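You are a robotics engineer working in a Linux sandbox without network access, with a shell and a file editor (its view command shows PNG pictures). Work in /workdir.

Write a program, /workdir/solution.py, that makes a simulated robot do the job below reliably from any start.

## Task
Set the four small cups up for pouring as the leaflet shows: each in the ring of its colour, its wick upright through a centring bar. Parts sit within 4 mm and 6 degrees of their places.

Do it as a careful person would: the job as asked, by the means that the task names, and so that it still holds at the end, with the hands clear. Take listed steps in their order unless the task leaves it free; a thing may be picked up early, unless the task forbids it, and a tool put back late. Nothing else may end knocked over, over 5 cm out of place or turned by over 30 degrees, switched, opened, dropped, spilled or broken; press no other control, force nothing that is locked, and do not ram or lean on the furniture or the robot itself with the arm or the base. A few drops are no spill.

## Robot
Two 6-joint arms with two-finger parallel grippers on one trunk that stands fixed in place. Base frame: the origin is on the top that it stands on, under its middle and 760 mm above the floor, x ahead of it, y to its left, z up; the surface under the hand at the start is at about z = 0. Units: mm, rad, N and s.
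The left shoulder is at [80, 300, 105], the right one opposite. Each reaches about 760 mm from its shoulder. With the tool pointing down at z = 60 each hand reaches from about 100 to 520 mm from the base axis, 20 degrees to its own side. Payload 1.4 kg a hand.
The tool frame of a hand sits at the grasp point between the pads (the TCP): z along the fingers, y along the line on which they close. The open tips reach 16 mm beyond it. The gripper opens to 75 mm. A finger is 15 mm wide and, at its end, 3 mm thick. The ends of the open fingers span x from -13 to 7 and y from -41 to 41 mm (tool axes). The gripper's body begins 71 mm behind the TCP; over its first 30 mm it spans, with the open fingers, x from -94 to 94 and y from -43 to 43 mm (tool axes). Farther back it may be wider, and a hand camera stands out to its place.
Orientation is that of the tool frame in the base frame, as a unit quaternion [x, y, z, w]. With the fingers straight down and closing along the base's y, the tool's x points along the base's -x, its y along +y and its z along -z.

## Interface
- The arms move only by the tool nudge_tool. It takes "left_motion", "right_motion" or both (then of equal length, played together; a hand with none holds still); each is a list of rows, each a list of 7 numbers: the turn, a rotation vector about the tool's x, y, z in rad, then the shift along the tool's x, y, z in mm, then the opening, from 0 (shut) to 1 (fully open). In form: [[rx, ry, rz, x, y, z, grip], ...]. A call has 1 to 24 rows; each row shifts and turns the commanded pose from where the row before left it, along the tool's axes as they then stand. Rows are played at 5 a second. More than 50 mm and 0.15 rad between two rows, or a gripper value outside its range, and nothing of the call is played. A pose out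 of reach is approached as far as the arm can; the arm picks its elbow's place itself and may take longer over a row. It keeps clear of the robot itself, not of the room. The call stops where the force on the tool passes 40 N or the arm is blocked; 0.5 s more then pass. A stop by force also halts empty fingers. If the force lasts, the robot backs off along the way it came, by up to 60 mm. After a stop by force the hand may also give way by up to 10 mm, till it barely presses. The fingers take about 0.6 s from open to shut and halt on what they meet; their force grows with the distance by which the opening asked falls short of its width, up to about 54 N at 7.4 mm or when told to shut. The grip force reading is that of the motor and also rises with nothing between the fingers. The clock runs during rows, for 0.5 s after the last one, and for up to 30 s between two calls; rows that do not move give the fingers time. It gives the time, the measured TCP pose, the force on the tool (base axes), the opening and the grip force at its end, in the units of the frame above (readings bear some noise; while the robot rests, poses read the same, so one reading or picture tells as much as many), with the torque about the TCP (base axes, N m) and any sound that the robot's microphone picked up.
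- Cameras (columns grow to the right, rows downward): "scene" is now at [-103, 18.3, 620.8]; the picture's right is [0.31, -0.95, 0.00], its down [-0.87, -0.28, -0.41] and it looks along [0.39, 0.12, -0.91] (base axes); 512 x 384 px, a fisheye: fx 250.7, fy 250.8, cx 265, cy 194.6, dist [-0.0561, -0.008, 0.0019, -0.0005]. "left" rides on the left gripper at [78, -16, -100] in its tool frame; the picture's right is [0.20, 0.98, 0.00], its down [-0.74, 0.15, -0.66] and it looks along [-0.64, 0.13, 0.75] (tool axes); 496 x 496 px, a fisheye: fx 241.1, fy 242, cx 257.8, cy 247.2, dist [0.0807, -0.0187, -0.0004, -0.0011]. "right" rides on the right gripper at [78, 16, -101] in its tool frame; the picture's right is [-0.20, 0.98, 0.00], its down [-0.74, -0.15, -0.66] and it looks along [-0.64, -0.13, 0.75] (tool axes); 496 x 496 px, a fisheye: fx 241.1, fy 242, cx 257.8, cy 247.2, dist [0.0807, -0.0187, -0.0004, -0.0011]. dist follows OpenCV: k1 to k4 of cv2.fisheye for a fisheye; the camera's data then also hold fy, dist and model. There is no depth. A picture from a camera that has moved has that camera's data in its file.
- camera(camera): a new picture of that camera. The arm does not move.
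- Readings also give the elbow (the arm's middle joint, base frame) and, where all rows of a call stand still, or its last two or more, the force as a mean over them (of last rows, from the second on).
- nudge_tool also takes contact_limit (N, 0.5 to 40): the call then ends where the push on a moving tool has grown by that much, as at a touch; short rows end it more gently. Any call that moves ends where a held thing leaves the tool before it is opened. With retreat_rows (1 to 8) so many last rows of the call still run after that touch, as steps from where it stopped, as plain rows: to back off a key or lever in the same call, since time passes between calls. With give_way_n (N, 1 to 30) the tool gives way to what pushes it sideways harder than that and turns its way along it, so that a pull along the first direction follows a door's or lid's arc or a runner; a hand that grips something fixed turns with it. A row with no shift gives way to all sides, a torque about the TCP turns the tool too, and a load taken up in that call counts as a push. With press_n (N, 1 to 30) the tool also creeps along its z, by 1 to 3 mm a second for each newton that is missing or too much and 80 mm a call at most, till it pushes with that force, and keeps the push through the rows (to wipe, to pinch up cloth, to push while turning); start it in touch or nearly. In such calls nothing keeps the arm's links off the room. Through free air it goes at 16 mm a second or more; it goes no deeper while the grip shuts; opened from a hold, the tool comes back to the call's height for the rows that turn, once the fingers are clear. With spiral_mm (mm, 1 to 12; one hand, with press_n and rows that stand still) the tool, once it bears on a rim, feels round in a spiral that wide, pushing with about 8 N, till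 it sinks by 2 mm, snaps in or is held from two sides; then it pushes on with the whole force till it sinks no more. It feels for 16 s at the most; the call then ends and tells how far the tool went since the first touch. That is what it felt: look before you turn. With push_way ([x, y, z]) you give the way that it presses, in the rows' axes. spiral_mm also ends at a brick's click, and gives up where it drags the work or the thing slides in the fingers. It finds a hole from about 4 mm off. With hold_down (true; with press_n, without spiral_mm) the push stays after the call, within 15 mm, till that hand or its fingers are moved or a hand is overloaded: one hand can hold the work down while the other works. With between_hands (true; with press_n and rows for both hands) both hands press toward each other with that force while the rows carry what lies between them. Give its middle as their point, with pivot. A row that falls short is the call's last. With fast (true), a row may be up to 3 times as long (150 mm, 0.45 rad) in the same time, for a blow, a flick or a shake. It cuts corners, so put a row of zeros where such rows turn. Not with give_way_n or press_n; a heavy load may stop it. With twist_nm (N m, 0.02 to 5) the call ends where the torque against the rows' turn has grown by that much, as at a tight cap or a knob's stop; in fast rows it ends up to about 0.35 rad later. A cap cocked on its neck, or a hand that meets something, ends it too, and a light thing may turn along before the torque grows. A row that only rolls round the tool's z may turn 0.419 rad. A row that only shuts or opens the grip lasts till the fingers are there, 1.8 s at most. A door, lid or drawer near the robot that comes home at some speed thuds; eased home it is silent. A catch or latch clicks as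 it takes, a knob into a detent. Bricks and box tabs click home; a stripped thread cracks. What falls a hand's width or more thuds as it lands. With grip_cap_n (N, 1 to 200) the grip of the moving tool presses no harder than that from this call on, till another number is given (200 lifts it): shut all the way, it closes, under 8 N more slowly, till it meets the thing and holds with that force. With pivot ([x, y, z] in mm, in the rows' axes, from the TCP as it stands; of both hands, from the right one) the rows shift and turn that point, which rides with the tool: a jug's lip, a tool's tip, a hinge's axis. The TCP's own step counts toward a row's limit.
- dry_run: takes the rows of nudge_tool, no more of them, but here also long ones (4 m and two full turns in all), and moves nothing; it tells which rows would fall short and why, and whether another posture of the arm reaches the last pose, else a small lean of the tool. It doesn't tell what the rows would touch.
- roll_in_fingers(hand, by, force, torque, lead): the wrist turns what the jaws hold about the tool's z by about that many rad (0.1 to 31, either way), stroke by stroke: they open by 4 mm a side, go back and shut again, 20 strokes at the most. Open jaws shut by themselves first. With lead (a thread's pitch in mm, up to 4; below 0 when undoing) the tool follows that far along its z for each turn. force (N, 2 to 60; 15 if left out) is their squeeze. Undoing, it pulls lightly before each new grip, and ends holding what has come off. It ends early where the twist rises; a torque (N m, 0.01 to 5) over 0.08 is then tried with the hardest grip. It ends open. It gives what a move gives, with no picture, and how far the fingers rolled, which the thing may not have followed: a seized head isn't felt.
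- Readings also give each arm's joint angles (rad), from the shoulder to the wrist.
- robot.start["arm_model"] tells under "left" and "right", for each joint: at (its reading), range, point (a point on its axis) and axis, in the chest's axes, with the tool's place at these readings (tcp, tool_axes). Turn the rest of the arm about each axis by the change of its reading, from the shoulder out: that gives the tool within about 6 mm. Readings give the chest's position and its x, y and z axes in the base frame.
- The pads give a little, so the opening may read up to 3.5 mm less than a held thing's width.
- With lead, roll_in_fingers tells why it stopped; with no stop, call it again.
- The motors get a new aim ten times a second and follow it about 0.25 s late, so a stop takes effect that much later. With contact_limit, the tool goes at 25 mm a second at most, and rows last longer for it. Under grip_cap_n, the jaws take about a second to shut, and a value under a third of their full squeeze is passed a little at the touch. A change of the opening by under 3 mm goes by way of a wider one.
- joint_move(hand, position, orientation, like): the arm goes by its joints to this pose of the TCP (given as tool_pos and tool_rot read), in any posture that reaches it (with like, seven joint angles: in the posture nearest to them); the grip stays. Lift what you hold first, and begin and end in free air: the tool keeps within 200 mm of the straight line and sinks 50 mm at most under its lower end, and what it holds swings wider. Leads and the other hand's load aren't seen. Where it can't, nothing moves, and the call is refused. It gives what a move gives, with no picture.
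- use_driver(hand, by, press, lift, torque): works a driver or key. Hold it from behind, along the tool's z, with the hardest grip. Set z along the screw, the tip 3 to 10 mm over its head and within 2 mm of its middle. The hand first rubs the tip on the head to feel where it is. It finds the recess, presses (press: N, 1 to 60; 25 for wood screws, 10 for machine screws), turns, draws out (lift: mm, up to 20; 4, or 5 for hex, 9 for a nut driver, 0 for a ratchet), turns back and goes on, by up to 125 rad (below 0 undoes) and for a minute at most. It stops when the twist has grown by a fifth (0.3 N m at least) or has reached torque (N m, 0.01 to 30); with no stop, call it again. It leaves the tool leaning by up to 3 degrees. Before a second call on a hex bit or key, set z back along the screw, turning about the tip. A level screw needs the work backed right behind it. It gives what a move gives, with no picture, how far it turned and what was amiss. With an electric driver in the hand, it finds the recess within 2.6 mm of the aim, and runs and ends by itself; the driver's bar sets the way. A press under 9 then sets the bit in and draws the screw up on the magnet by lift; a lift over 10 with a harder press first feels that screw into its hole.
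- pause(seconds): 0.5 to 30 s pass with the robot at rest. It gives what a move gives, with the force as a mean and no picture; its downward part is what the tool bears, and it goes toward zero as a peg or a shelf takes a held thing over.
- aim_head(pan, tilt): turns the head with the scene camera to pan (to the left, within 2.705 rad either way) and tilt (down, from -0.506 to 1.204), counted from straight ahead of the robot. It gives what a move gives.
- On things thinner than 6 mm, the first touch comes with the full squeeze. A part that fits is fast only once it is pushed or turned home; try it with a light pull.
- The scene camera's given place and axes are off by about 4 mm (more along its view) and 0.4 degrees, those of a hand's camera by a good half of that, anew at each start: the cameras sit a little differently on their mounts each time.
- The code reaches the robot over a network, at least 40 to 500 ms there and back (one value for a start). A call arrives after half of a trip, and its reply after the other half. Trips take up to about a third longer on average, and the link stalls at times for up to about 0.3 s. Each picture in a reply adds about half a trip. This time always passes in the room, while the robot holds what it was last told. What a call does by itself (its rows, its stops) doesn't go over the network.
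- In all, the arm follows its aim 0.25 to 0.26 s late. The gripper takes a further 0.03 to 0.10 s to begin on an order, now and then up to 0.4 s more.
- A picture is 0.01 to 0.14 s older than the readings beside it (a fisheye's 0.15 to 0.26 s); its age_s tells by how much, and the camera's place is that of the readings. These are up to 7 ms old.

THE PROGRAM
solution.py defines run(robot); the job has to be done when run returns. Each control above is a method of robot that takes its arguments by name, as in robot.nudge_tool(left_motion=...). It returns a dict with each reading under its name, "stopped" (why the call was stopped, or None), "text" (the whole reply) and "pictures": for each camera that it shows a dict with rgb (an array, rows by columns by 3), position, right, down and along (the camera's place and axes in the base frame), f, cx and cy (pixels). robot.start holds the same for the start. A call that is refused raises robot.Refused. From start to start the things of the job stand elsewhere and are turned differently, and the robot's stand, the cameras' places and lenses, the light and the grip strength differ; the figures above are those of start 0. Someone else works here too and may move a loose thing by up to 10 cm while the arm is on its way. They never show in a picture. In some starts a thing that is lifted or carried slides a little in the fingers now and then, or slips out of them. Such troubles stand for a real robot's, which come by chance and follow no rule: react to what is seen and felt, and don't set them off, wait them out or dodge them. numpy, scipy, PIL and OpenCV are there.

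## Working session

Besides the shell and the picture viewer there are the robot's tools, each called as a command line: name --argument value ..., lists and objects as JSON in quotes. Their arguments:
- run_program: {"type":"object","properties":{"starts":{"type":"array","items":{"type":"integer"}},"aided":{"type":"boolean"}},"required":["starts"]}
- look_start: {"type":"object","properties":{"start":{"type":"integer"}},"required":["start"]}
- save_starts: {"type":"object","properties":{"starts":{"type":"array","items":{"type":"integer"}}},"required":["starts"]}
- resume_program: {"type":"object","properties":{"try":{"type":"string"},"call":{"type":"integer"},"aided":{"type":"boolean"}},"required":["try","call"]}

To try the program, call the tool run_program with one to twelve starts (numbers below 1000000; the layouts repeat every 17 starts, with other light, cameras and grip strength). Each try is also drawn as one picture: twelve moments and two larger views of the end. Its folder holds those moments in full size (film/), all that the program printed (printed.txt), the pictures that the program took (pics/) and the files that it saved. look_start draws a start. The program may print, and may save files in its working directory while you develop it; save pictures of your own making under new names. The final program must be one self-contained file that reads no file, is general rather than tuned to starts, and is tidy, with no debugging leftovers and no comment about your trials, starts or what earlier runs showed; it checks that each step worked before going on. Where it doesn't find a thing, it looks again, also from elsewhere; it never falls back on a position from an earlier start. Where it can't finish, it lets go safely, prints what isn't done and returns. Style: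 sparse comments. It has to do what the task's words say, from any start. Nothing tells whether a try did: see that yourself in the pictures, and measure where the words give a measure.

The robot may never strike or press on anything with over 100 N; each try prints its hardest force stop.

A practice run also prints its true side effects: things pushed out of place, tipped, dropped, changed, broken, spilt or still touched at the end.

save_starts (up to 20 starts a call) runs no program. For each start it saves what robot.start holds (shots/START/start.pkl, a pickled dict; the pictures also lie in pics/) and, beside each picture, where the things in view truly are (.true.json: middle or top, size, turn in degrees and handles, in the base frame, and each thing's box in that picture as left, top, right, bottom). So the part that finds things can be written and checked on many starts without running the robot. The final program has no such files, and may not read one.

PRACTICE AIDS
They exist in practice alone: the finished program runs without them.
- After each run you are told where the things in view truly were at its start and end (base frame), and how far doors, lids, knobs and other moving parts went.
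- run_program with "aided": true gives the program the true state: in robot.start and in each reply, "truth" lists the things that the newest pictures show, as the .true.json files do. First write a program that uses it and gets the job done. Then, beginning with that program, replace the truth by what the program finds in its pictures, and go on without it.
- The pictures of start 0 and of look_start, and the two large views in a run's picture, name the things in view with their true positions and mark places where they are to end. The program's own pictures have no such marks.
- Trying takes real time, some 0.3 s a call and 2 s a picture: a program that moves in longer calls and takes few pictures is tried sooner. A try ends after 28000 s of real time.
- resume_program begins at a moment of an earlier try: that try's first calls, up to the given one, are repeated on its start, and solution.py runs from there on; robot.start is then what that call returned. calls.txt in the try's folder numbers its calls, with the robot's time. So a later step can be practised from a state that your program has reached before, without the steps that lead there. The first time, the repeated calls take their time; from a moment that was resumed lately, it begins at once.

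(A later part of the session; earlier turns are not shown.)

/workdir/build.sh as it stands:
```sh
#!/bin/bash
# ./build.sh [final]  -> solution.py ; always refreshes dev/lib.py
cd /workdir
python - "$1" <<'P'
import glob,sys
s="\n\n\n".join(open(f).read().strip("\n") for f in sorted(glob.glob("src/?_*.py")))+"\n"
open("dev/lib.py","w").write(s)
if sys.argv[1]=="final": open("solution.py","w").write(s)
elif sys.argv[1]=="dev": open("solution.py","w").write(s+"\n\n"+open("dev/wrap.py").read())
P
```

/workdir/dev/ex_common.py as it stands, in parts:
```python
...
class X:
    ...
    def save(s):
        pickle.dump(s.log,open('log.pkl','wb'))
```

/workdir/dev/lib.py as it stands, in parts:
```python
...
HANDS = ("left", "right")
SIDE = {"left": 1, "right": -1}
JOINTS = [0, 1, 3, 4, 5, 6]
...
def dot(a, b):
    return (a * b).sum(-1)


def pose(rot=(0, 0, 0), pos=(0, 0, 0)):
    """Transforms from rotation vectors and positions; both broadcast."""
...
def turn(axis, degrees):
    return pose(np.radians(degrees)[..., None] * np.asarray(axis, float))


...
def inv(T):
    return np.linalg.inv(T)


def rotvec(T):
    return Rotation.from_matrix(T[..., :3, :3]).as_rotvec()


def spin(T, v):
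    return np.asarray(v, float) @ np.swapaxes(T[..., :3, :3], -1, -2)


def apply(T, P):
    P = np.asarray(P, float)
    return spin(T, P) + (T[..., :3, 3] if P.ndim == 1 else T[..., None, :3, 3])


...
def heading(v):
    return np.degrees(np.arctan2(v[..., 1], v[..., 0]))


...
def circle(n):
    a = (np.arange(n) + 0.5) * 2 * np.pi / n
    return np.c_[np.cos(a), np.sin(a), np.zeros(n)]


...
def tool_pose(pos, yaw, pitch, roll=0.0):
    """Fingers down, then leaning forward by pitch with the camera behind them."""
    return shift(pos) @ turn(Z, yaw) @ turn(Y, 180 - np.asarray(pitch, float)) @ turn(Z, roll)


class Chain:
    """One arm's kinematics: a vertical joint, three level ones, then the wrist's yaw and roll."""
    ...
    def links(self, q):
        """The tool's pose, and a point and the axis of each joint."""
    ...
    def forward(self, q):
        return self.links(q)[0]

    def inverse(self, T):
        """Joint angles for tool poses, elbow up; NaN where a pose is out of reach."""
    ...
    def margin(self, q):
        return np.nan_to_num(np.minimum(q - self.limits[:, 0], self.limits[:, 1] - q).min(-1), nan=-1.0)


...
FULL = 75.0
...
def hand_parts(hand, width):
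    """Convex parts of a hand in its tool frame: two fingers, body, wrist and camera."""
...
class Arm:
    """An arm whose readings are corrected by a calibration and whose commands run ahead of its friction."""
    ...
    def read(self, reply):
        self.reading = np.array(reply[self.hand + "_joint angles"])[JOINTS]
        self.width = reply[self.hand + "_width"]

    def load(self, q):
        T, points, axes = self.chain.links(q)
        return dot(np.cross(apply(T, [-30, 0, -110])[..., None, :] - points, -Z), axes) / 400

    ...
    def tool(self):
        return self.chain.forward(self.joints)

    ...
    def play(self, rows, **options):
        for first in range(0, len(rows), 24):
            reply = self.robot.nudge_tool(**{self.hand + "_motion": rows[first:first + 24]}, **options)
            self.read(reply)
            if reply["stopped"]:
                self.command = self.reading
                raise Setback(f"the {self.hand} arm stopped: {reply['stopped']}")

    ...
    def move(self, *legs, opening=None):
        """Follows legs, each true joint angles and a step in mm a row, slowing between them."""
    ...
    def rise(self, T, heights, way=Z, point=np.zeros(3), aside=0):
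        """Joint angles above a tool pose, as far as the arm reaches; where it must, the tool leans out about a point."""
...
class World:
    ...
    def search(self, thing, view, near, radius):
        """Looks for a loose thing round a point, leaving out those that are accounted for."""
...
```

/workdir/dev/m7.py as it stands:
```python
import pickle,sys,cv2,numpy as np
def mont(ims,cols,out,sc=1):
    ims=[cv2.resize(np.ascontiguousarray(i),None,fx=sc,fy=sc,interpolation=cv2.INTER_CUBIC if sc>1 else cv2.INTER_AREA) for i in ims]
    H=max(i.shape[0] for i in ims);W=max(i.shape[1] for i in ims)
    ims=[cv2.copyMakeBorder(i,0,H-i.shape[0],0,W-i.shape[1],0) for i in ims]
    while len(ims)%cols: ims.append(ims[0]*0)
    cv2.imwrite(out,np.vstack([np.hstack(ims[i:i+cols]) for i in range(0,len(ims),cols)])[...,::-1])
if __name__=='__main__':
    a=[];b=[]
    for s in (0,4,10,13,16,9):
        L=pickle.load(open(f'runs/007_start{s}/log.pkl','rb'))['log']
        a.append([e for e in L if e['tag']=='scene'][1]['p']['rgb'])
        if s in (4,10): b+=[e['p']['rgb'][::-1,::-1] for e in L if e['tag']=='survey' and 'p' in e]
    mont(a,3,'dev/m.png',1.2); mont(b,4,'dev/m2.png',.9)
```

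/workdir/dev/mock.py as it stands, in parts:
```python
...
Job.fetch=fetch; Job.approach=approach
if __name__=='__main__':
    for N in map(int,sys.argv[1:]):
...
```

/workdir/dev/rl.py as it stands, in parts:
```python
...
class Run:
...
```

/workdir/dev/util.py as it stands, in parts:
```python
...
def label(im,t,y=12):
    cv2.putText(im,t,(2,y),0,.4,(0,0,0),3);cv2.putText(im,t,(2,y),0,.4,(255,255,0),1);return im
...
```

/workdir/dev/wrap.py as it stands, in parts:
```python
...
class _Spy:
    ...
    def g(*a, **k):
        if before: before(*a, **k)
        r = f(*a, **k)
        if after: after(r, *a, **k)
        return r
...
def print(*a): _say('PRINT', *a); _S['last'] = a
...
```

View /workdir/start0/pics/000_scene.png

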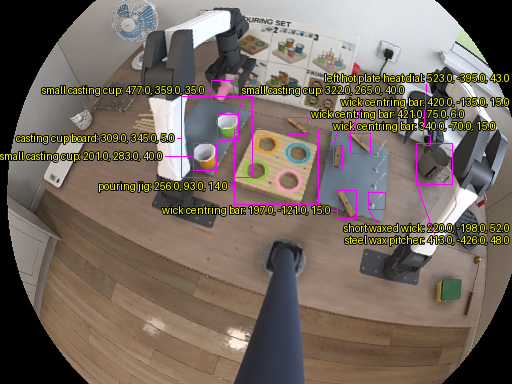

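```bash
cd /workdir; grep -n dry_run runs/004_start0/calls.txt | head -3 | cut -c1-300; grep -n -i -A6 "dry" runs/004_start0/printed.txt | cut -c1-400 | head -30; cd dev; cat > x7.py <<'E'
from rl import *
np.set_printoptions(precision=2,suppress=True,linewidth=200)
for d in sorted(glob.glob('/workdir/runs/0[01]*')):
    if int(os.path.basename(d)[:3])<8: continue
    r=Run(os.path.basename(d)); K={h:Chain(r.start,h) for h in HANDS}
    cmd={h:K[h].forward(np.array(r.start[h+'_joint angles'])[JOINTS]) for h in HANDS}; bad=set(); err=0
    for i,(name,k,rep) in enumerate(r.calls):
        if name!='nudge_tool': continue
        h='left' if 'left_motion' in k else 'right'; Q=[]
        for row in k[h+'_motion']: cmd[h]=cmd[h]@pose(row[:3],row[3:6]); Q.append(K[h].inverse(cmd[h]))
        q=np.array(rep[h+'_joint angles'])[JOINTS]
        err=max(err,np.linalg.norm(K[h].forward(q)[:3,3]-rep[h+'_tool_pos']))
        t=[l for l in rep['text'].split('\n') if 'reach' in l]
        if t and h not in bad:
            import re; j=int(re.search(r'row (\d+)',t[0])[1])-1
            bad.add(h); print(os.path.basename(d),i+1,h,t[0][55:],Q[j],K[h].forward(Q[j])[:3,3].round())
        if rep['stopped']: cmd[h]=K[h].forward(q); bad.discard(h)
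    print('   fk err',round(err,2),end='')
E
python x7.py; grep -h "STOPPED" ../runs/013*/trace.txt | cut -c12-260 | sort | uniq | head -20
```

```text
1:1 0.1 s dry_run
   fk err 0.96   fk err 0.7   fk err 0.71   fk err 0.72   fk err 0.82   fk err 0.87   fk err 0.85   fk err 0.84   fk err 0.86   fk err 0.81 !! STOPPED stopped in row 12 (right hand): the held thing left the tool; the commanded pose is now the measured one
 !! STOPPED stopped in row 17 (left hand): the arm was blocked; the commanded pose is now the measured one
 !! STOPPED stopped in row 2 (left hand): the held thing left the tool; the commanded pose is now the measured one
 !! STOPPED stopped in row 2 (right hand): the held thing left the tool; the commanded pose is now the measured one
 !! STOPPED stopped in row 21 (left hand): the arm was blocked; the commanded pose is now the measured one
 !! STOPPED stopped in row 24 (left hand): the arm was blocked; the commanded pose is now the measured one
 !! STOPPED stopped in row 3 (right hand): the held thing left the tool; the commanded pose is now the measured one
 !! STOPPED stopped in row 7 (right hand): the held thing left the tool; the commanded pose is now the measured oneTraceback (most recent call last):
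  File "/workdir/dev/x7.py", line 5, in <module>
    r=Run(os.path.basename(d)); K={h:Chain(r.start,h) for h in HANDS}
  File "/workdir/dev/rl.py", line 5, in __init__
    s.dir=glob.glob(f'/workdir/runs/{name}')[0]; s.L=pickle.load(open(s.dir+'/log.pkl','rb'))
                                                                 ~~~~^^^^^^^^^^^^^^^^^^^^^^^
FileNotFoundError: [Errno 2] No such file or directory: '/workdir/runs/010_start1/log.pkl'
```

```bash
cd /workdir/dev; sed -i "s/if int(os.path.basename(d)\[:3\])<8: continue/if int(os.path.basename(d)[:3])<8 or not os.path.exists(d+'\/log.pkl'): continue/; s/    print('   fk err.*//" x7.py; python x7.py; head -c 1500 ../runs/004_start0/printed.txt
```

```text
011_start0 497 left n: row 4 (row 4: the arm would meet the robot's body; short by 10.0 mm and 0.0 rad) [ 0.77 -0.78  2.56  0.62  1.54 -0.01] [213. 145.  96.]
011_start1 787 right an: row 3 (row 3: the arm would meet the robot's body; short by 7.0 mm and 0.035 rad) [ 1.04 -0.67  2.76  0.25  1.71  0.02] [ 200. -105.   45.]
011_start4 201 right an: row 4 (row 4: the arm would meet the robot's body; short by 15.0 mm and 0.0 rad) [ 0.13 -0.74  2.57  0.59  1.48 -0.17] [ 276. -265.   84.]
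011_start8 349 left n: row 1 (row 1: the arm can't take that pose from this posture; short by 0.0 mm and 0.07 rad) [ 0.18 -0.36  2.52  0.61  0.85 -1.06] [266. 181.  48.]
012_start1 317 left n: row 2 (row 2: the arm would meet the other arm; short by 13.0 mm and 0.035 rad) [ 1.39  0.64  0.56  1.19  1.27 -0.23] [ 113. -211.  262.]
013_start11 179 left n: row 7 (row 7: the arm would meet the robot's body; short by 4.0 mm and 0.0 rad) [ 1.38 -0.84  2.75  0.61  2.29  0.75] [178. 143.  59.]
013_start11 239 right an: row 10 (row 10: the arm would meet the other arm; short by 9.0 mm and 0.017 rad) [0.8  0.5  1.01 1.11 1.6  0.14] [385.  39. 179.]
013_start13 153 left n: row 7 (row 7: the arm would meet the robot's body; short by 7.0 mm and 0.105 rad) [-0.43 -0.41  2.3   1.43  1.37  0.17] [151. 297. 104.]
013_start14 88 left n: row 5 (row 5: the arm would meet the robot's body; short by 5.0 mm and 0.0 rad) [ 1.31 -0.78  2.85  0.1   1.96  0.25] [174.  76.  61.]
013_start2 367 left n: row 16 (row 16: the arm would meet the other arm; short by 12.0 mm and 0.035 rad) [ 1.55  0.68  0.89  1.45  1.36 -0.42] [  52. -119.  128.]
013_start3 195 right an: row 22 (row 22: the arm would meet the other arm; short by 4.0 mm and 0.052 rad) [1.48 0.64 0.91 1.34 2.08 1.07] [150. 153. 145.]
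013_start4 11 left n: row 12 (row 12: the arm would meet the other arm; short by 10.0 mm and 0.035 rad) [1.44 0.83 0.57 1.35 2.11 0.87] [ 181. -197.  153.]
013_start4 269 left n: row 15 (row 15: the arm would meet the other arm; short by 3.0 mm and 0.052 rad) [1.47 0.57 0.94 1.04 1.98 0.75] [ 148. -204.  188.]
013_start6 386 right an: row 1 (row 1: the arm would meet the robot's body; short by 12.0 mm and 0.035 rad) [-1.61 -0.24  2.44  0.84  1.61 -0.24] [  37. -471.   23.]
013_start6 410 left n: row 10 (row 10: the arm would meet the other arm; short by 21.0 mm and 0.052 rad) [ 1.36  0.67  0.65  1.37  1.41 -0.74] [ 164. -172.  199.]
{'stopped': None, 'text': 'left hand would fall short: row 2 (row 2: joint 4 at its end (1 is at the shoulder); short by 442.0 mm and 0.0 rad; no clear posture reaches the last pose from here)', 'left hand would fall short': 'row 2 (row 2: joint 4 at its end (1 is at the shoulder); short by 442.0 mm and 0.0 rad; no clear posture reaches the last pose from here)', 'truth': [{'name': 'pouring jig', 'centre': [256.0, 93.0, 14.0], 'size': [190.0, 190.0, 28.0], 'yaw': -91.0, 'tilt': 0, 'foot_top_z': [0.0, 28.0]}, {'name': 'small casting cup', 'centre': [201.0, 283.0, 40.0], 'size': [59.0, 59.0, 62.0], 'yaw': 160.0, 'tilt': 0, 'foot_top_z': [9.0, 71.0]}, {'name': 'short waxed wick', 'centre': [220.0, -198.0, 52.0], 'size': [20.0, 20.0, 86.0], 'yaw': -90.0, 'tilt': 0, 'foot_top_z': [9.0, 95.0]}, {'name': 'wick centring bar', 'centre': [197.0, -121.0, 15.0], 'size': [76.0, 16.0, 11.0], 'yaw': -139.0, 'tilt': 0, 'foot_top_z': [9.0, 20.0]}, {'name': 'small casting cup', 'centre': [207.0, 380.0, 40.0], 'size': [59.0, 59.0, 62.0], 'yaw': 94.0, 'tilt': 0, 'foot_top_z': [9.0, 71.0]}, {'name': 'short waxed wick', 'centre': [280.0, -198.0, 52.0], 'size': [20.0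, 20.0, 86.0], 'yaw': -90.0, 'tilt': 0, 'foot_top_z': [9.0, 95.0]}, {'name': 'wick centring bar', 'centre': [340.0, -70.0, 15.0], 'size': [76.0, 16.0, 11.0], 'yaw': -179.0, 'tilt': 0, 'foot_top_z': [9.0, 20.0]}, {'name': 'small casting cup', 'centre': [322.0, 265.0, 40.0], 'size': [59.0, 59.0, 62.0], 'yaw': -161.0, 'tilt': 0, 'foot_top_
```

```bash
cd /workdir; cp solution.py dev/sol013.py; cat > dev/exp14.py <<'E'
import pickle, re, time
def run(robot):
    arms = [Arm(robot, h) for h in HANDS]
    rng = np.random.default_rng(int(abs(robot.start['left_tool_pos'][2]) * 1000 + abs(robot.start['right_tool_pos'][1]) * 10))
    for arm in arms:
        arm.move((arm.rise(arm.tool, np.linspace(10, 90, 9)), 20), (arm.home, 42))
    log = []
    def rows_for(arm, Q):
        T = arm.chain.forward(Q); D = inv(T[:-1]) @ T[1:]
        return np.c_[rotvec(D), D[:, :3, 3], np.ones(len(D))].tolist()
    for i in range(700):
        k = i % 2; arm, other = arms[k], arms[1 - k]; kind = (i // 2) % 4
        while True:
            if kind < 2: p = arm.chain.base + spin(turn(Z, rng.uniform(-110, 110)), X) * rng.uniform(40, 230) + Z * rng.uniform(10, 250)
            elif kind == 2: p = np.array([rng.uniform(-30, 130), rng.uniform(-130, 130), rng.uniform(10, 260)])
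            else: p = other.chain.base + [rng.uniform(-60, 200), SIDE[arm.hand] * rng.uniform(0, 220), rng.uniform(10, 280)]
            T = tool_pose(p, heading(p - arm.chain.base) + rng.uniform(-110, 110), rng.uniform(-50, 70), rng.uniform(-100, 100))
            q = arm.chain.inverse(T)
            if arm.chain.margin(q) > 0.08 and q[2] > 0.45 and 0.5 < q[4] < 2.64: break
        mid = arm.command.copy(); mid[0] = q[0] if kind < 2 else q[0] * 0.4; mid[1:3] = 0.0, 1.4; mid[3] = 1.0
        Q = np.vstack([np.linspace(arm.command, mid, 9), np.linspace(mid, q, 17)[1:]])
        try: r = robot.dry_run(**{arm.hand + '_motion': rows_for(arm, Q)}); t = r['text'].split('\n')[0]
        except robot.Refused as e: t = 'REFUSED ' + str(e)
        log.append(dict(hand=arm.hand, kind=kind, Q=Q, text=t, other=other.command, otherq=other.reading))
    out = []
    for arm in arms:
        q = arm.chain.inverse(tool_pose(arm.chain.base + [230, 0, 230], 0, 20)); arm.move((q, 42))
        for trial in range(3):
            out.append(('before', arm.command.copy(), arm.reading.copy()))
            arm.play([[0.03, 0.02, 0.05, 8, -6, -5, 1.0]])
            T = arm.chain.forward(arm.reading); was = arm.reading
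            r = robot.joint_move(hand=arm.hand, position=T[:3, 3].tolist(), orientation=Rotation.from_matrix(T[:3, :3]).as_quat().tolist(), like=np.insert(was, 2, 0).tolist())
            arm.read(r); arm.command = was; out.append(('joint_move', was, arm.reading.copy(), r['text'][:200], r['time_s']))
            for d in (1, -1, 1, -1):
                arm.move((q + 0.08 * d, 20)); out.append(('after', arm.command.copy(), arm.reading.copy()))
    pickle.dump(dict(log=log, out=out, start={k: v for k, v in robot.start.items() if k != 'pictures'}), open('log.pkl', 'wb'))
E
./build.sh; cat dev/lib.py dev/exp14.py > solution.py; cd dev; python - <<'E'
from util import *
s=pickle.load(open('../shots/0/start.pkl','rb')); R=type('R',(),dict(start=s)); a=Arm(R,'left')
print(a.home, a.chain.links(a.home)[1].round(), a.chain.point.round(),a.chain.tool.round(2),sep='\n')
for r,z,p in((250,215,20),(300,260,30),(330,280,35),(330,300,40),(300,330,45)):
    q=a.chain.inverse(tool_pose(a.chain.base+[0,r,z],90,p)); print(r,z,p,q.round(2),a.chain.links(q)[1][2].round())
E
```

```text
[-1.49 -0.17  1.62  1.35  1.57 -0.01]
[[ 60. 300.  64.]
 [ 62. 320. 105.]
 [ 58. 275. 365.]
 [ 77. 509. 456.]
 [ 81. 571. 400.]
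 [ 80. 546. 353.]]
[[ 60. 300.  64.]
 [ 80. 300. 105.]
 [ 80. 300. 369.]
 [325. 300. 429.]
 [399. 300. 469.]
 [434. 300. 429.]]
[[  0.     0.     1.   565.29]
 [ -0.     1.    -0.   299.91]
 [ -1.    -0.     0.   385.19]
 [  0.     0.     0.     1.  ]]
250 215 20 [-1.57 -0.18  1.62  1.35  1.57 -0.  ] [ 60. 274. 365.]
300 260 30 [-1.57 -0.09  1.39  1.31  1.57 -0.  ] [ 60. 297. 368.]
330 280 35 [-1.57 -0.02  1.28  1.28  1.57 -0.  ] [ 60. 314. 369.]
330 300 40 [-1.57 -0.07  1.27  1.24  1.57 -0.  ] [ 60. 302. 369.]
300 330 45 [-1.57 -0.18  1.27  1.27  1.57 -0.  ] [ 60. 272. 365.]
```

run_program --starts '[0,1,2,3]'

```text
start 0: the program ran to its end; ended at 128 s after 742 calls; force stops 0; side effects: none; picture: runs/014_start0/film.png
truly, at the start (base frame, mm): pouring jig middle [256.0, 93.0, 14.0], turned -91.0 degrees; small casting cup middle [201.0, 283.0, 40.0], turned 160.0 degrees; short waxed wick middle [220.0, -198.0, 52.0], turned -90.0 degrees; wick centring bar middle [197.0, -121.0, 15.0], turned -139.0 degrees; small casting cup middle [207.0, 380.0, 40.0], turned 94.0 degrees; short waxed wick middle [280.0, -198.0, 52.0], turned -90.0 degrees; wick centring bar middle [340.0, -70.0, 15.0], turned -179.0 degrees; small casting cup middle [322.0, 265.0, 40.0], turned -161.0 degrees; short waxed wick middle [340.0, -198.0, 52.0], turned -90.0 degrees; wick centring bar middle [421.0, 75.0, 6.0], turned 63.0 degrees; small casting cup middle [477.0, 359.0, 35.0], turned -140.0 degrees; short waxed wick middle [400.0, -198.0, 52.0], turned -90.0 degrees; wick centring bar middle [420.0, -135.0, 15.0], turned 58.0 degrees; steel wax pitcher middle [413.0, -426.0, 48.0], turned 60.0 degrees; casting cup board middle [309.0, 345.0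, 5.0], turned -96.0 degrees; left hot plate heat dial middle [523.0, -395.0, 43.0], turned to 210.0 degrees (shut 210.0, open 0.0)
truly, at the end (base frame, mm): pouring jig middle [256.0, 93.0, 14.0], turned -91.0 degrees; small casting cup middle [201.0, 283.0, 40.0], turned 160.0 degrees; short waxed wick middle [220.0, -198.0, 52.0], turned -90.0 degrees; wick centring bar middle [197.0, -121.0, 15.0], turned -139.0 degrees; small casting cup middle [207.0, 380.0, 40.0], turned 94.0 degrees; short waxed wick middle [280.0, -198.0, 52.0], turned -90.0 degrees; wick centring bar middle [340.0, -70.0, 15.0], turned -179.0 degrees; small casting cup middle [322.0, 265.0, 40.0], turned -161.0 degrees; short waxed wick middle [340.0, -198.0, 52.0], turned -90.0 degrees; wick centring bar middle [421.0, 75.0, 6.0], turned 63.0 degrees; small casting cup middle [477.0, 359.0, 35.0], turned -140.0 degrees; short waxed wick middle [400.0, -198.0, 52.0], turned -90.0 degrees; wick centring bar middle [420.0, -135.0, 15.0], turned 58.0 degrees; casting cup board middle [309.0, 345.0, 5.0], turned -96.0 degrees; steel wax pitcher middle [413.0, -426.0, 48.0], turned 60.0 degrees; wick bar board middle [310.0, -140.0, 5.0], turned -90.0 degrees
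truly, parts that move: left hot plate heat dial turns from 210 (shut) to 0 (open) degrees: 210 at the start, 210 to 210 on the way, 210 at the end

start 1: the program ran to its end; ended at 141 s after 742 calls; force stops 0; side effects: none; picture: runs/014_start1/film.png
truly, at the start (base frame, mm): pouring jig middle [269.0, -35.0, 14.0], turned -86.0 degrees; small casting cup middle [212.0, 140.0, 40.0], turned -133.0 degrees; short waxed wick middle [220.0, -348.0, 52.0], turned -90.0 degrees; wick centring bar middle [126.0, -182.0, 6.0], turned 84.0 degrees; small casting cup middle [270.0, 252.0, 40.0], turned -50.0 degrees; short waxed wick middle [280.0, -348.0, 52.0], turned -90.0 degrees; wick centring bar middle [280.0, -250.0, 15.0], turned -95.0 degrees; small casting cup middle [403.0, 147.0, 40.0], turned 24.0 degrees; short waxed wick middle [340.0, -348.0, 52.0], turned -90.0 degrees; wick centring bar middle [487.0, -350.0, 6.0], turned 40.0 degrees; small casting cup middle [424.0, 269.0, 40.0], turned 34.0 degrees; short waxed wick middle [400.0, -348.0, 52.0], turned -90.0 degrees; wick centring bar middle [387.0, -382.0, 15.0], turned 4.0 degrees; wick bar board middle [310.0, -290.0, 5.0], turned -90.0 degrees; craft stick middle [382.0, 415.0, 1.0], turned -66.0 degrees; casting cup board middle [307.0, 186.0, 5.0], turned -91.0 degrees
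truly, at the end (base frame, mm): pouring jig middle [269.0, -35.0, 14.0], turned -86.0 degrees; small casting cup middle [212.0, 140.0, 40.0], turned -133.0 degrees; short waxed wick middle [220.0, -348.0, 52.0], turned -90.0 degrees; wick centring bar middle [126.0, -182.0, 6.0], turned 84.0 degrees; small casting cup middle [270.0, 252.0, 40.0], turned -50.0 degrees; short waxed wick middle [280.0, -348.0, 52.0], turned -90.0 degrees; wick centring bar middle [280.0, -250.0, 15.0], turned -95.0 degrees; small casting cup middle [403.0, 147.0, 40.0], turned 24.0 degrees; short waxed wick middle [340.0, -348.0, 52.0], turned -90.0 degrees; wick centring bar middle [487.0, -350.0, 6.0], turned 40.0 degrees; small casting cup middle [424.0, 269.0, 40.0], turned 34.0 degrees; short waxed wick middle [400.0, -348.0, 52.0], turned -90.0 degrees; wick centring bar middle [387.0, -382.0, 15.0], turned 4.0 degrees; wick bar board middle [310.0, -290.0, 5.0], turned -90.0 degrees; craft stick middle [312.0, 419.0, 1.0], turned -88.0 degrees; craft stick middle [282.0, 424.0, 1.0], turned -91.0 degrees
truly, parts that move: kitchen scale tare button slides from 0 (shut) to 2 (open) mm: -0 at the start, -0 to -0 on the way, -0 at the end

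start 2: the program ran to its end; ended at 387 s after 742 calls; force stops 0; side effects: none; picture: runs/014_start2/film.png
truly, at the start (base frame, mm): pouring jig middle [237.0, 119.0, 14.0], turned -96.0 degrees; small casting cup middle [173.0, 321.0, 40.0], turned -33.0 degrees; short waxed wick middle [220.0, -198.0, 52.0], turned -90.0 degrees; wick centring bar middle [65.0, -103.0, 6.0], turned 67.0 degrees; small casting cup middle [193.0, 444.0, 40.0], turned 110.0 degrees; short waxed wick middle [280.0, -198.0, 52.0], turned -90.0 degrees; wick centring bar middle [202.0, -79.0, 15.0], turned 18.0 degrees; small casting cup middle [329.0, 369.0, 40.0], turned -50.0 degrees; short waxed wick middle [340.0, -198.0, 52.0], turned -90.0 degrees; wick centring bar middle [506.0, -221.0, 6.0], turned -24.0 degrees; small casting cup middle [474.0, 455.0, 25.0], turned -85.0 degrees; short waxed wick middle [400.0, -198.0, 52.0], turned -90.0 degrees; wick centring bar middle [430.0, -141.0, 15.0], turned -21.0 degrees; steel wax pitcher middle [413.0, -426.0, 48.0], turned 60.0 degrees; casting cup board middle [296.0, 377.0, 5.0], turned -87.0 degrees; left hot plate heat dial middle [523.0, -395.0, 43.0], turned to 210.0 degrees (shut 210.0, open 0.0)
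truly, at the end (base frame, mm): pouring jig middle [237.0, 119.0, 14.0], turned -96.0 degrees; small casting cup middle [173.0, 321.0, 40.0], turned -33.0 degrees; short waxed wick middle [220.0, -198.0, 52.0], turned -90.0 degrees; wick centring bar middle [65.0, -103.0, 6.0], turned 67.0 degrees; small casting cup middle [193.0, 444.0, 40.0], turned 110.0 degrees; short waxed wick middle [280.0, -198.0, 52.0], turned -90.0 degrees; wick centring bar middle [202.0, -79.0, 15.0], turned 18.0 degrees; small casting cup middle [329.0, 369.0, 40.0], turned -50.0 degrees; short waxed wick middle [340.0, -198.0, 52.0], turned -90.0 degrees; wick centring bar middle [506.0, -221.0, 6.0], turned -24.0 degrees; small casting cup middle [474.0, 455.0, 25.0], turned -85.0 degrees; short waxed wick middle [400.0, -198.0, 52.0], turned -90.0 degrees; wick centring bar middle [430.0, -141.0, 15.0], turned -21.0 degrees; casting cup board middle [296.0, 377.0, 5.0], turned -87.0 degrees; steel wax pitcher middle [413.0, -426.0, 48.0], turned 60.0 degrees; wick bar board middle [310.0, -140.0, 5.0], turned -90.0 degrees
truly, parts that move: left hot plate heat dial turns from 210 (shut) to 0 (open) degrees: 210 at the start, 210 to 210 on the way, 210 at the end

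start 3: the program ran to its end; ended at 418 s after 742 calls; force stops 0; side effects: none; picture: runs/014_start3/film.png
truly, at the start (base frame, mm): pouring jig middle [274.0, 117.0, 14.0], turned -92.0 degrees; small casting cup middle [382.0, 301.0, 40.0], turned 169.0 degrees; short waxed wick middle [232.0, -180.0, 52.0], turned -88.0 degrees; wick centring bar middle [182.0, -124.0, 12.0], turned -23.0 degrees; small casting cup middle [491.0, 379.0, 25.0], turned -26.0 degrees; short waxed wick middle [292.0, -178.0, 52.0], turned -88.0 degrees; wick centring bar middle [450.0, -229.0, 11.0], turned 61.0 degrees; small casting cup middle [183.0, 464.0, 40.0], turned -157.0 degrees; short waxed wick middle [352.0, -176.0, 52.0], turned -88.0 degrees; wick centring bar middle [373.0, -265.0, 6.0], turned 45.0 degrees; small casting cup middle [334.0, 411.0, 40.0], turned -110.0 degrees; short waxed wick middle [412.0, -175.0, 52.0], turned -88.0 degrees; wick centring bar middle [428.0, -108.0, 15.0], turned 67.0 degrees; steel wax pitcher middle [413.0, -426.0, 48.0], turned 60.0 degrees; casting cup board middle [305.0, 378.0, 5.0], turned -92.0 degrees; left hot plate heat dial middle [523.0, -395.0, 43.0], turned to 210.0 degrees (shut 210.0, open 0.0)
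truly, at the end (base frame, mm): pouring jig middle [274.0, 117.0, 14.0], turned -92.0 degrees; small casting cup middle [382.0, 301.0, 40.0], turned 169.0 degrees; short waxed wick middle [232.0, -180.0, 52.0], turned -88.0 degrees; wick centring bar middle [182.0, -124.0, 12.0], turned -23.0 degrees; small casting cup middle [491.0, 379.0, 25.0], turned -26.0 degrees; short waxed wick middle [292.0, -178.0, 52.0], turned -88.0 degrees; wick centring bar middle [450.0, -229.0, 11.0], turned 61.0 degrees; small casting cup middle [183.0, 464.0, 40.0], turned -157.0 degrees; short waxed wick middle [352.0, -176.0, 52.0], turned -88.0 degrees; wick centring bar middle [373.0, -265.0, 6.0], turned 45.0 degrees; small casting cup middle [334.0, 411.0, 40.0], turned -110.0 degrees; short waxed wick middle [412.0, -175.0, 52.0], turned -88.0 degrees; wick centring bar middle [428.0, -108.0, 15.0], turned 67.0 degrees; casting cup board middle [305.0, 378.0, 5.0], turned -92.0 degrees; steel wax pitcher middle [413.0, -426.0, 48.0], turned 60.0 degrees; left hot plate heat dial middle [523.0, -395.0, 43.0], turned to 210.0 degrees (shut 210.0, open 0.0)
truly, parts that move: left hot plate heat dial turns from 210 (shut) to 0 (open) degrees: 210 at the start, 210 to 210 on the way, 210 at the end
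```

```bash
cd /workdir; cp dev/sol013.py solution.py; cd dev; cat > x8.py <<'E'
from util import *
import re, collections
np.set_printoptions(precision=0,suppress=True,linewidth=200)
D=[pickle.load(open(f,'rb')) for f in sorted(glob.glob('../runs/014*/log.pkl'))]
for o in D[0]['out'][:13]: print(o[0],(o[2]-o[1])*1000,*o[3:])
C=collections.Counter((e['kind'],re.sub(r'[\d.]+','#',re.sub(r'.*?\(row \d+: ','',e['text']).split(';')[0])[:70]) for d in D for e in d['log'])
for k in sorted(C): print(k,C[k])
for e in D[0]['log'][:6]: print(e['text'])
E
python x8.py
```

```text
before [ -6.  16.  18. -22.  -5. -10.]
joint_move [0. 0. 0. 7. 4. 2.] time_s: 69.6
left_tool_pos: [280.3, 291.2, 232.1]
left_tool_rot: [0.012, 0.987, -0.013, 0.16]
left_ft_force: [0.7, 0.6, 0.8]
left_torque: [-0.02, 0.06, -0.03]
left_width: 74.8
left_gripper_force: 0.0
 69.6
after [ -2.  -9. -16. -20. -14. -13.]
after [13.  9. 21. 24. 21. 14.]
after [-13. -14.  -8. -24. -21. -15.]
after [13.  9. 17. 25. 22. 18.]
before [13.  9. 17. 25. 22. 18.]
joint_move [ 1.  0.  0.  0.  0. -2.] time_s: 78.8
left_tool_pos: [302.2, 308.0, 281.0]
left_tool_rot: [0.036, 0.953, -0.017, 0.302]
left_ft_force: [-0.6, -0.1, -0.7]
left_torque: [-0.02, 0.0, 0.0]
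left_width: 74.8
left_gripper_force: 0.0 78.8
after [-10. -11. -13. -23. -16. -15.]
after [ 5. 19. 12. 26. 17.  9.]
after [ -8. -12. -11. -22. -21. -16.]
after [ 7.  8. 19. 27. 19. 14.]
before [ 7.  8. 19. 27. 19. 14.]
(0, 'every row is in reach') 405
(0, "the arm would meet the robot's body") 299
(1, 'every row is in reach') 409
(1, "the arm would meet the robot's body") 295
(2, 'every row is in reach') 330
(2, 'the arm would meet the other arm') 1
(2, "the arm would meet the robot's body") 365
(3, 'every row is in reach') 491
(3, 'the arm would meet the other arm') 107
(3, "the arm would meet the robot's body") 98
left hand would fall short: row 24 (row 24: the arm would meet the robot's body; short by 10.0 mm and 0.052 rad; no clear posture reaches the last pose from here; it does with the tool turned by [0.087, 0.244, 0.017] rad about the base axes)
right hand would fall short: row 22, 23, 24 (row 22: the arm would meet the robot's body; short by 8.0 mm and 0.017 rad; no clear posture reaches the last pose from here; it does with the tool turned by [0.122, 0.227, 0.052] rad about the base axes)
every row is in reach
every row is in reach
left hand would fall short: row 23, 24 (row 23: the arm would meet the robot's body; short by 28.0 mm and 0.14 rad; no clear posture reaches the last pose from here)
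right hand would fall short: row 23, 24 (row 23: the arm would meet the robot's body; short by 15.0 mm and 0.07 rad; no clear posture reaches the last pose from here; it does with the tool turned by [-0.14, 0.14, 0.175] rad about the base axes)
```

```bash
cd /workdir/dev; cat > selfdata.py <<'E'
from util import *
import re
D=[pickle.load(open(f,'rb')) for f in sorted(glob.glob('../runs/014*/log.pkl'))]
B=[];F=[]
for d in D:
    K={h:Chain(d['start'],h) for h in HANDS}
    for e in d['log']:
        if e['text'].startswith('REF'): continue
        h=e['hand']; o=HANDS[1-HANDS.index(h)]; Q=e['Q']; m=re.search(r'\(row (\d+): (.*?); short by ([\d.]+) mm and ([\d.]+) rad',e['text'])
        j=int(m[1]) if m else 25
        base=dict(hand=h,K=K[h],KO=K[o],qo=e['otherq'],kind=e['kind'])
        for q in Q[max(j-5,8):j]: F.append(dict(base,q=q))
        if m:
            T=K[h].forward(Q[j-1:j+1]); L=np.linalg.norm(T[1,:3,3]-T[0,:3,3]); A=np.linalg.norm(rotvec(inv(T[0])@T[1]))
            f=1-(float(m[3])/L if L/4>A/.0175 else float(m[4])/A)
            B.append(dict(base,q=Q[j-1]+np.clip(f,0,1)*(Q[j]-Q[j-1]),hit=Q[j],why=m[2][19:],f=f))
def seg(P,a,b):
    t=np.clip(dot(P-a,b-a)/dot(b-a,b-a),0,1); return np.linalg.norm(P-a-t[...,None]*(b-a),axis=-1)
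def groups(s,q=None):
    T,p,_=s['K'].links(s['q'] if q is None else q); H=hand_parts(s['hand'],FULL)
    mv=dict(fing=apply(T,np.vstack(H[:2])),body=apply(T,H[2]),cam=apply(T,H[4]),wrist=np.vstack([np.linspace(p[3],p[4],6),np.linspace(p[4],p[5],6),apply(T,np.linspace([-44,0,-70],[-44,0,-130],4))]),fore=np.linspace(p[2],p[3],12),upper=np.linspace(p[1],p[2],12))
    _,o,_=s['KO'].links(s['qo']); b,bo=s['K'].base,s['KO'].base
    fx=dict(mast=(0*Z,600*Z),base=(b,b+105*Z),upper=(p[1],p[2]),obase=(bo,bo+105*Z),oupper=(o[1],o[2]),ofore=(o[2],o[3]))
    return {(m,f):seg(P,*ab).min() for m,P in mv.items() for f,ab in fx.items() if not (m in('fore','upper') and f in('base','upper'))}
if __name__=='__main__':
    np.set_printoptions(precision=0,suppress=True,linewidth=200)
    print(len(B),len(F),np.percentile([b['f'] for b in B],[1,10,50,90,99])*100)
    GF=[groups(s) for s in F[::2]]; GB=[groups(s) for s in B]
    lo={k:min(g[k] for g in GF) for k in GF[0]}
    for k in lo:
        v=np.array([g[k] for g in GF]); u=np.array([g[k] for g in GB])
        if lo[k]<170: print(k,'free min',np.sort(v)[[0,3,10,30]],'boundary',np.sort(u)[[0,3,10,30,100,200]])
E
python selfdata.py
```

```text
1165 13547 [-13.  -0.  42.  80.  90.]
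('fing', 'mast') free min [0. 0. 1. 2.] boundary [ 0.  0.  1.  1.  4. 21.]
('fing', 'base') free min [50. 58. 62. 69.] boundary [46. 52. 57. 62. 67. 84.]
('fing', 'upper') free min [45. 46. 48. 52.] boundary [44. 45. 46. 47. 50. 67.]
('fing', 'obase') free min [52. 57. 63. 75.] boundary [ 36.  45.  50.  65. 104. 144.]
('fing', 'oupper') free min [42. 46. 54. 65.] boundary [ 34.  39.  41.  46.  77. 133.]
('fing', 'ofore') free min [66. 71. 80. 91.] boundary [ 56.  61.  67.  84. 165. 181.]
('body', 'mast') free min [0. 1. 1. 2.] boundary [0. 1. 1. 2. 4. 7.]
('body', 'base') free min [42. 59. 68. 81.] boundary [41. 59. 64. 72. 85. 97.]
('body', 'upper') free min [33. 43. 50. 64.] boundary [32. 43. 47. 55. 67. 78.]
('body', 'obase') free min [68. 82. 87. 96.] boundary [ 54.  67.  75.  94. 129. 174.]
('body', 'oupper') free min [40. 57. 63. 74.] boundary [ 37.  45.  49.  59.  89. 140.]
('body', 'ofore') free min [61. 75. 84. 97.] boundary [ 55.  64.  70.  85. 165. 181.]
('cam', 'mast') free min [1. 1. 2. 3.] boundary [ 0.  1.  1.  2. 23. 47.]
('cam', 'base') free min [44. 51. 56. 62.] boundary [45. 49. 52. 57. 65. 76.]
('cam', 'upper') free min [25. 31. 34. 37.] boundary [25. 27. 28. 32. 39. 47.]
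('cam', 'obase') free min [ 33.  61.  81. 118.] boundary [ 32. 105. 124. 168. 217. 265.]
('cam', 'oupper') free min [45. 48. 73. 96.] boundary [ 41.  47. 101. 144. 206. 260.]
('cam', 'ofore') free min [ 71. 101. 123. 157.] boundary [ 58. 122. 165. 204. 257. 304.]
('wrist', 'mast') free min [ 1.  4.  9. 18.] boundary [ 3.  5.  8. 10. 14. 41.]
('wrist', 'base') free min [103. 115. 123. 134.] boundary [102. 117. 125. 131. 142. 155.]
('wrist', 'upper') free min [ 90.  99. 106. 117.] boundary [ 89. 100. 109. 114. 125. 138.]
('wrist', 'obase') free min [113. 124. 132. 142.] boundary [ 89. 104. 117. 131. 171. 213.]
('wrist', 'oupper') free min [ 77. 103. 106. 115.] boundary [ 75.  89.  97. 106. 125. 180.]
('wrist', 'ofore') free min [111. 119. 122. 133.] boundary [ 96. 110. 113. 123. 162. 209.]
('fore', 'mast') free min [ 1.  4.  8. 14.] boundary [ 0.  2. 10. 17. 39. 57.]
('fore', 'oupper') free min [121. 133. 139. 151.] boundary [115. 127. 137. 151. 194. 231.]
('fore', 'ofore') free min [128. 138. 147. 156.] boundary [127. 135. 144. 163. 198. 233.]
('upper', 'mast') free min [ 83.  98. 107. 119.] boundary [ 87. 102. 113. 125. 153. 181.]
```

```bash
cd /workdir/dev; cat > x9.py <<'E'
from selfdata import *
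from m7 import mont
def pts(s,q):
    T,p,_=s['K'].links(q); H=hand_parts(s['hand'],FULL)
    return np.vstack([apply(T,np.vstack(H[:4])),np.linspace(p[2],p[3],30)]),apply(T,H[4])
P=np.vstack([pts(s,s['q'])[0] for s in F[::1]])
ims=[]
for z in range(0,480,40):
    im=np.zeros((400,400),np.float32); Q=P[(P[:,2]>z)&(P[:,2]<z+40)]; i=np.int32((200-Q[:,:2])); ok=((i>=0)&(i<400)).all(1); np.add.at(im,tuple(i[ok].T),1)
    im=np.uint8(np.clip(cv2.blur(im,(3,3))*300,0,255)); im=cv2.cvtColor(im,8); cv2.circle(im,(200,200),32,(255,0,0)); ims.append(label(im,str(z),20))
mont(ims,4,'m.png',.8)
E
rm -f m.png; python x9.py
```

```text
(no output)
```

View /workdir/dev/m.png

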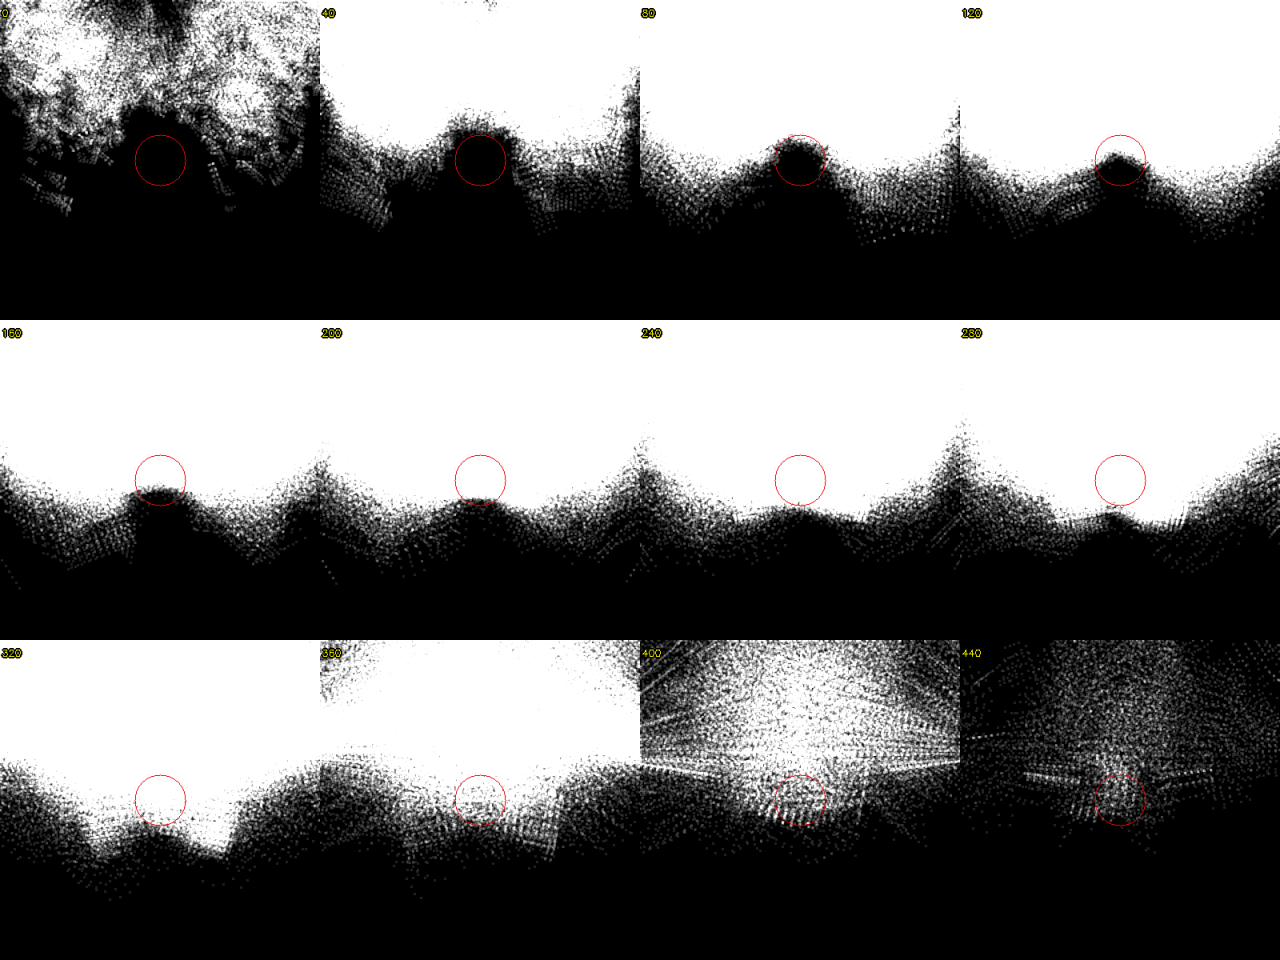

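```bash
cd /workdir/dev; cat > x10.py <<'E'
from selfdata import *
from scipy.optimize import least_squares
np.set_printoptions(precision=1,suppress=True,linewidth=200)
def prep(S,key='q'):
    T,p,o,b,bo,sg=[],[],[],[],[],[]
    for s in S:
        t,pp,_=s['K'].links(s[key]); T.append(t); p.append(pp); o.append(s['KO'].links(s['qo'])[1]); b.append(s['K'].base); bo.append(s['KO'].base); sg.append(SIDE[s['hand']])
    return tuple(map(np.array,(T,p,o,b,bo,sg)))
B=[b for b in B if 0<=b['f']<=1]
PB=prep(B); PF=prep(F[::3])
def seg2(P,a,b):
    a,b=a[:,None],b[:,None]; t=np.clip(dot(P-a,b-a)/dot(b-a,b-a),0,1); return np.linalg.norm(P-a-t[...,None]*(b-a),axis=-1)
# balls: x,y,z,r (mirrored in y where y!=0)
S0=np.array([[0,40,8,8],[-10,45,-25,15],[-60,45,-55,15],[-5,50,-55,15],[-80,30,-85,20],[-5,30,-85,20],[-44,0,-110,36],[-44,0,-160,36],[80,-16,-111,22]],float)
def margin(x,P,det=False):
    T,p,o,b,bo,sg=P; S=x[:36].reshape(9,4); y=x[36:]
    S=np.vstack([S,S[:6]*[1,-1,1,1]]); L=S[None,:,:3]*np.c_[sg*0+1,sg,sg*0+1][:,None]
    W=np.einsum('nij,nkj->nki',T[:,:3,:3],L)+T[:,None,:3,3]; R=S[:,3]
    W2=np.concatenate([W,p[:,3:5],(p[:,2:3]+2*p[:,3:4])/3],1); R2=np.r_[R,y[8:11]]; one=np.ones((len(T),1))
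    d=[seg2(W2,one*[y[0],0,0],one*[y[1],0,600])-R2-y[2], seg2(W,b,b+y[3]*Z)-R-y[4], seg2(W,p[:,1],p[:,2])-R-y[5],
       seg2(W2,bo,bo+y[3]*Z)-R2-y[4]-y[6], seg2(W2,o[:,1],o[:,2])-R2-y[5]-y[6], seg2(W2,o[:,2],o[:,3])-R2-y[7]-y[6],seg2(W2,one*[0,0,0],one*[0,0,y[11]])-R2-y[12]]
    d=np.array([v.min(1) for v in d])
    return (d.min(0),d.argmin(0)) if det else d.min(0)
x0=np.r_[S0.ravel(),0,-140,30,100,45,30,10,40,35,35,30,20,45]
def res(x): return np.r_[margin(x,PB),2*np.minimum(margin(x,PF),0),(x-x0)*.15]
r=least_squares(res,x0,loss='soft_l1',f_scale=3,max_nfev=40); x=r.x
print(x[:36].reshape(9,4),x[36:])
m,w=margin(x,PB,True)
for k in range(7): print(k,(w==k).sum(),np.percentile(m[w==k],[0,2,10,50,90,98,100]) if (w==k).any() else '')
print(np.percentile(margin(x,PF),[0,.1,1,5]))
np.save('selfx.npy',x)
E
time python x10.py
```

```text
[[   6.2   58.4   12.3  -10.1]
 [ -10.7   36.7  -33.2   25.1]
 [ -78.    48.9  -61.4   20.3]
 [   7.6   67.1  -58.     2.3]
 [ -84.3   18.2  -85.1   18.5]
 [ -19.9   32.9  -65.1   34.2]
 [ -44.    -0.  -110.    36. ]
 [ -40.6    2.2 -172.2   36.3]
 [  81.3  -20.  -115.2   18.8]] [  35.  -193.8   20.7   -0.    98.2   43.5    4.8   40.    53.    52.4   43.1   27.    52.4]
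0 432 [-15.   -6.1  -3.4   0.4   4.9   9.3  30.9]
1 104 [-32.4 -30.8 -14.3   1.6  24.8  29.9  32.1]
2 313 [-10.9  -9.1  -5.2   1.4   6.6  17.1  27.5]
3 45 [-19.3 -18.7 -12.1   7.8  19.3  26.5  33. ]
4 102 [-15.3 -14.  -10.9   0.4  11.2  20.9  25.6]
5 0 
6 49 [-5.6 -5.5 -3.1  0.9 10.6 21.6 25.3]
[-44.  -13.4  -2.3   5.3]
real	3m12.662s
user	2m52.813s
sys	0m23.118s
```

```bash
cd /workdir/dev; cat > x9.py <<'E'
from selfdata import *
from m7 import mont
def pts(s,q,mode):
    T,p,_=s['K'].links(q); H=hand_parts(s['hand'],FULL); P=apply(T,np.vstack(H))-s['K'].base
    if mode: P=spin(turn(Z,-heading(p[3]-s['K'].base)),P)
    return P*[1,SIDE[s['hand']],1]
ims=[]
for mode in (0,1):
  P=np.vstack([pts(s,s['q'],mode) for s in F if s['kind']<2]+[pts(s,s['q'],mode) for s in B if s['kind']<2])
  for z in (0,25,50,75,100,125) :
    im=np.zeros((320,320),np.float32); Q=P[(P[:,2]>z)&(P[:,2]<z+25)]; i=np.int32((160-Q[:,:2])); ok=((i>=0)&(i<320)).all(1); np.add.at(im,tuple(i[ok].T),1)
    im=np.uint8(np.clip(cv2.blur(im,(3,3))*600,0,255)); im=cv2.cvtColor(im,8); [cv2.circle(im,(160,160),r,(255,0,0)) for r in (50,100)]; ims.append(label(im,f'{mode} {z}',20))
mont(ims,6,'m.png',.7)
E
rm -f m.png; python x9.py
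```

```text
(no output)
```

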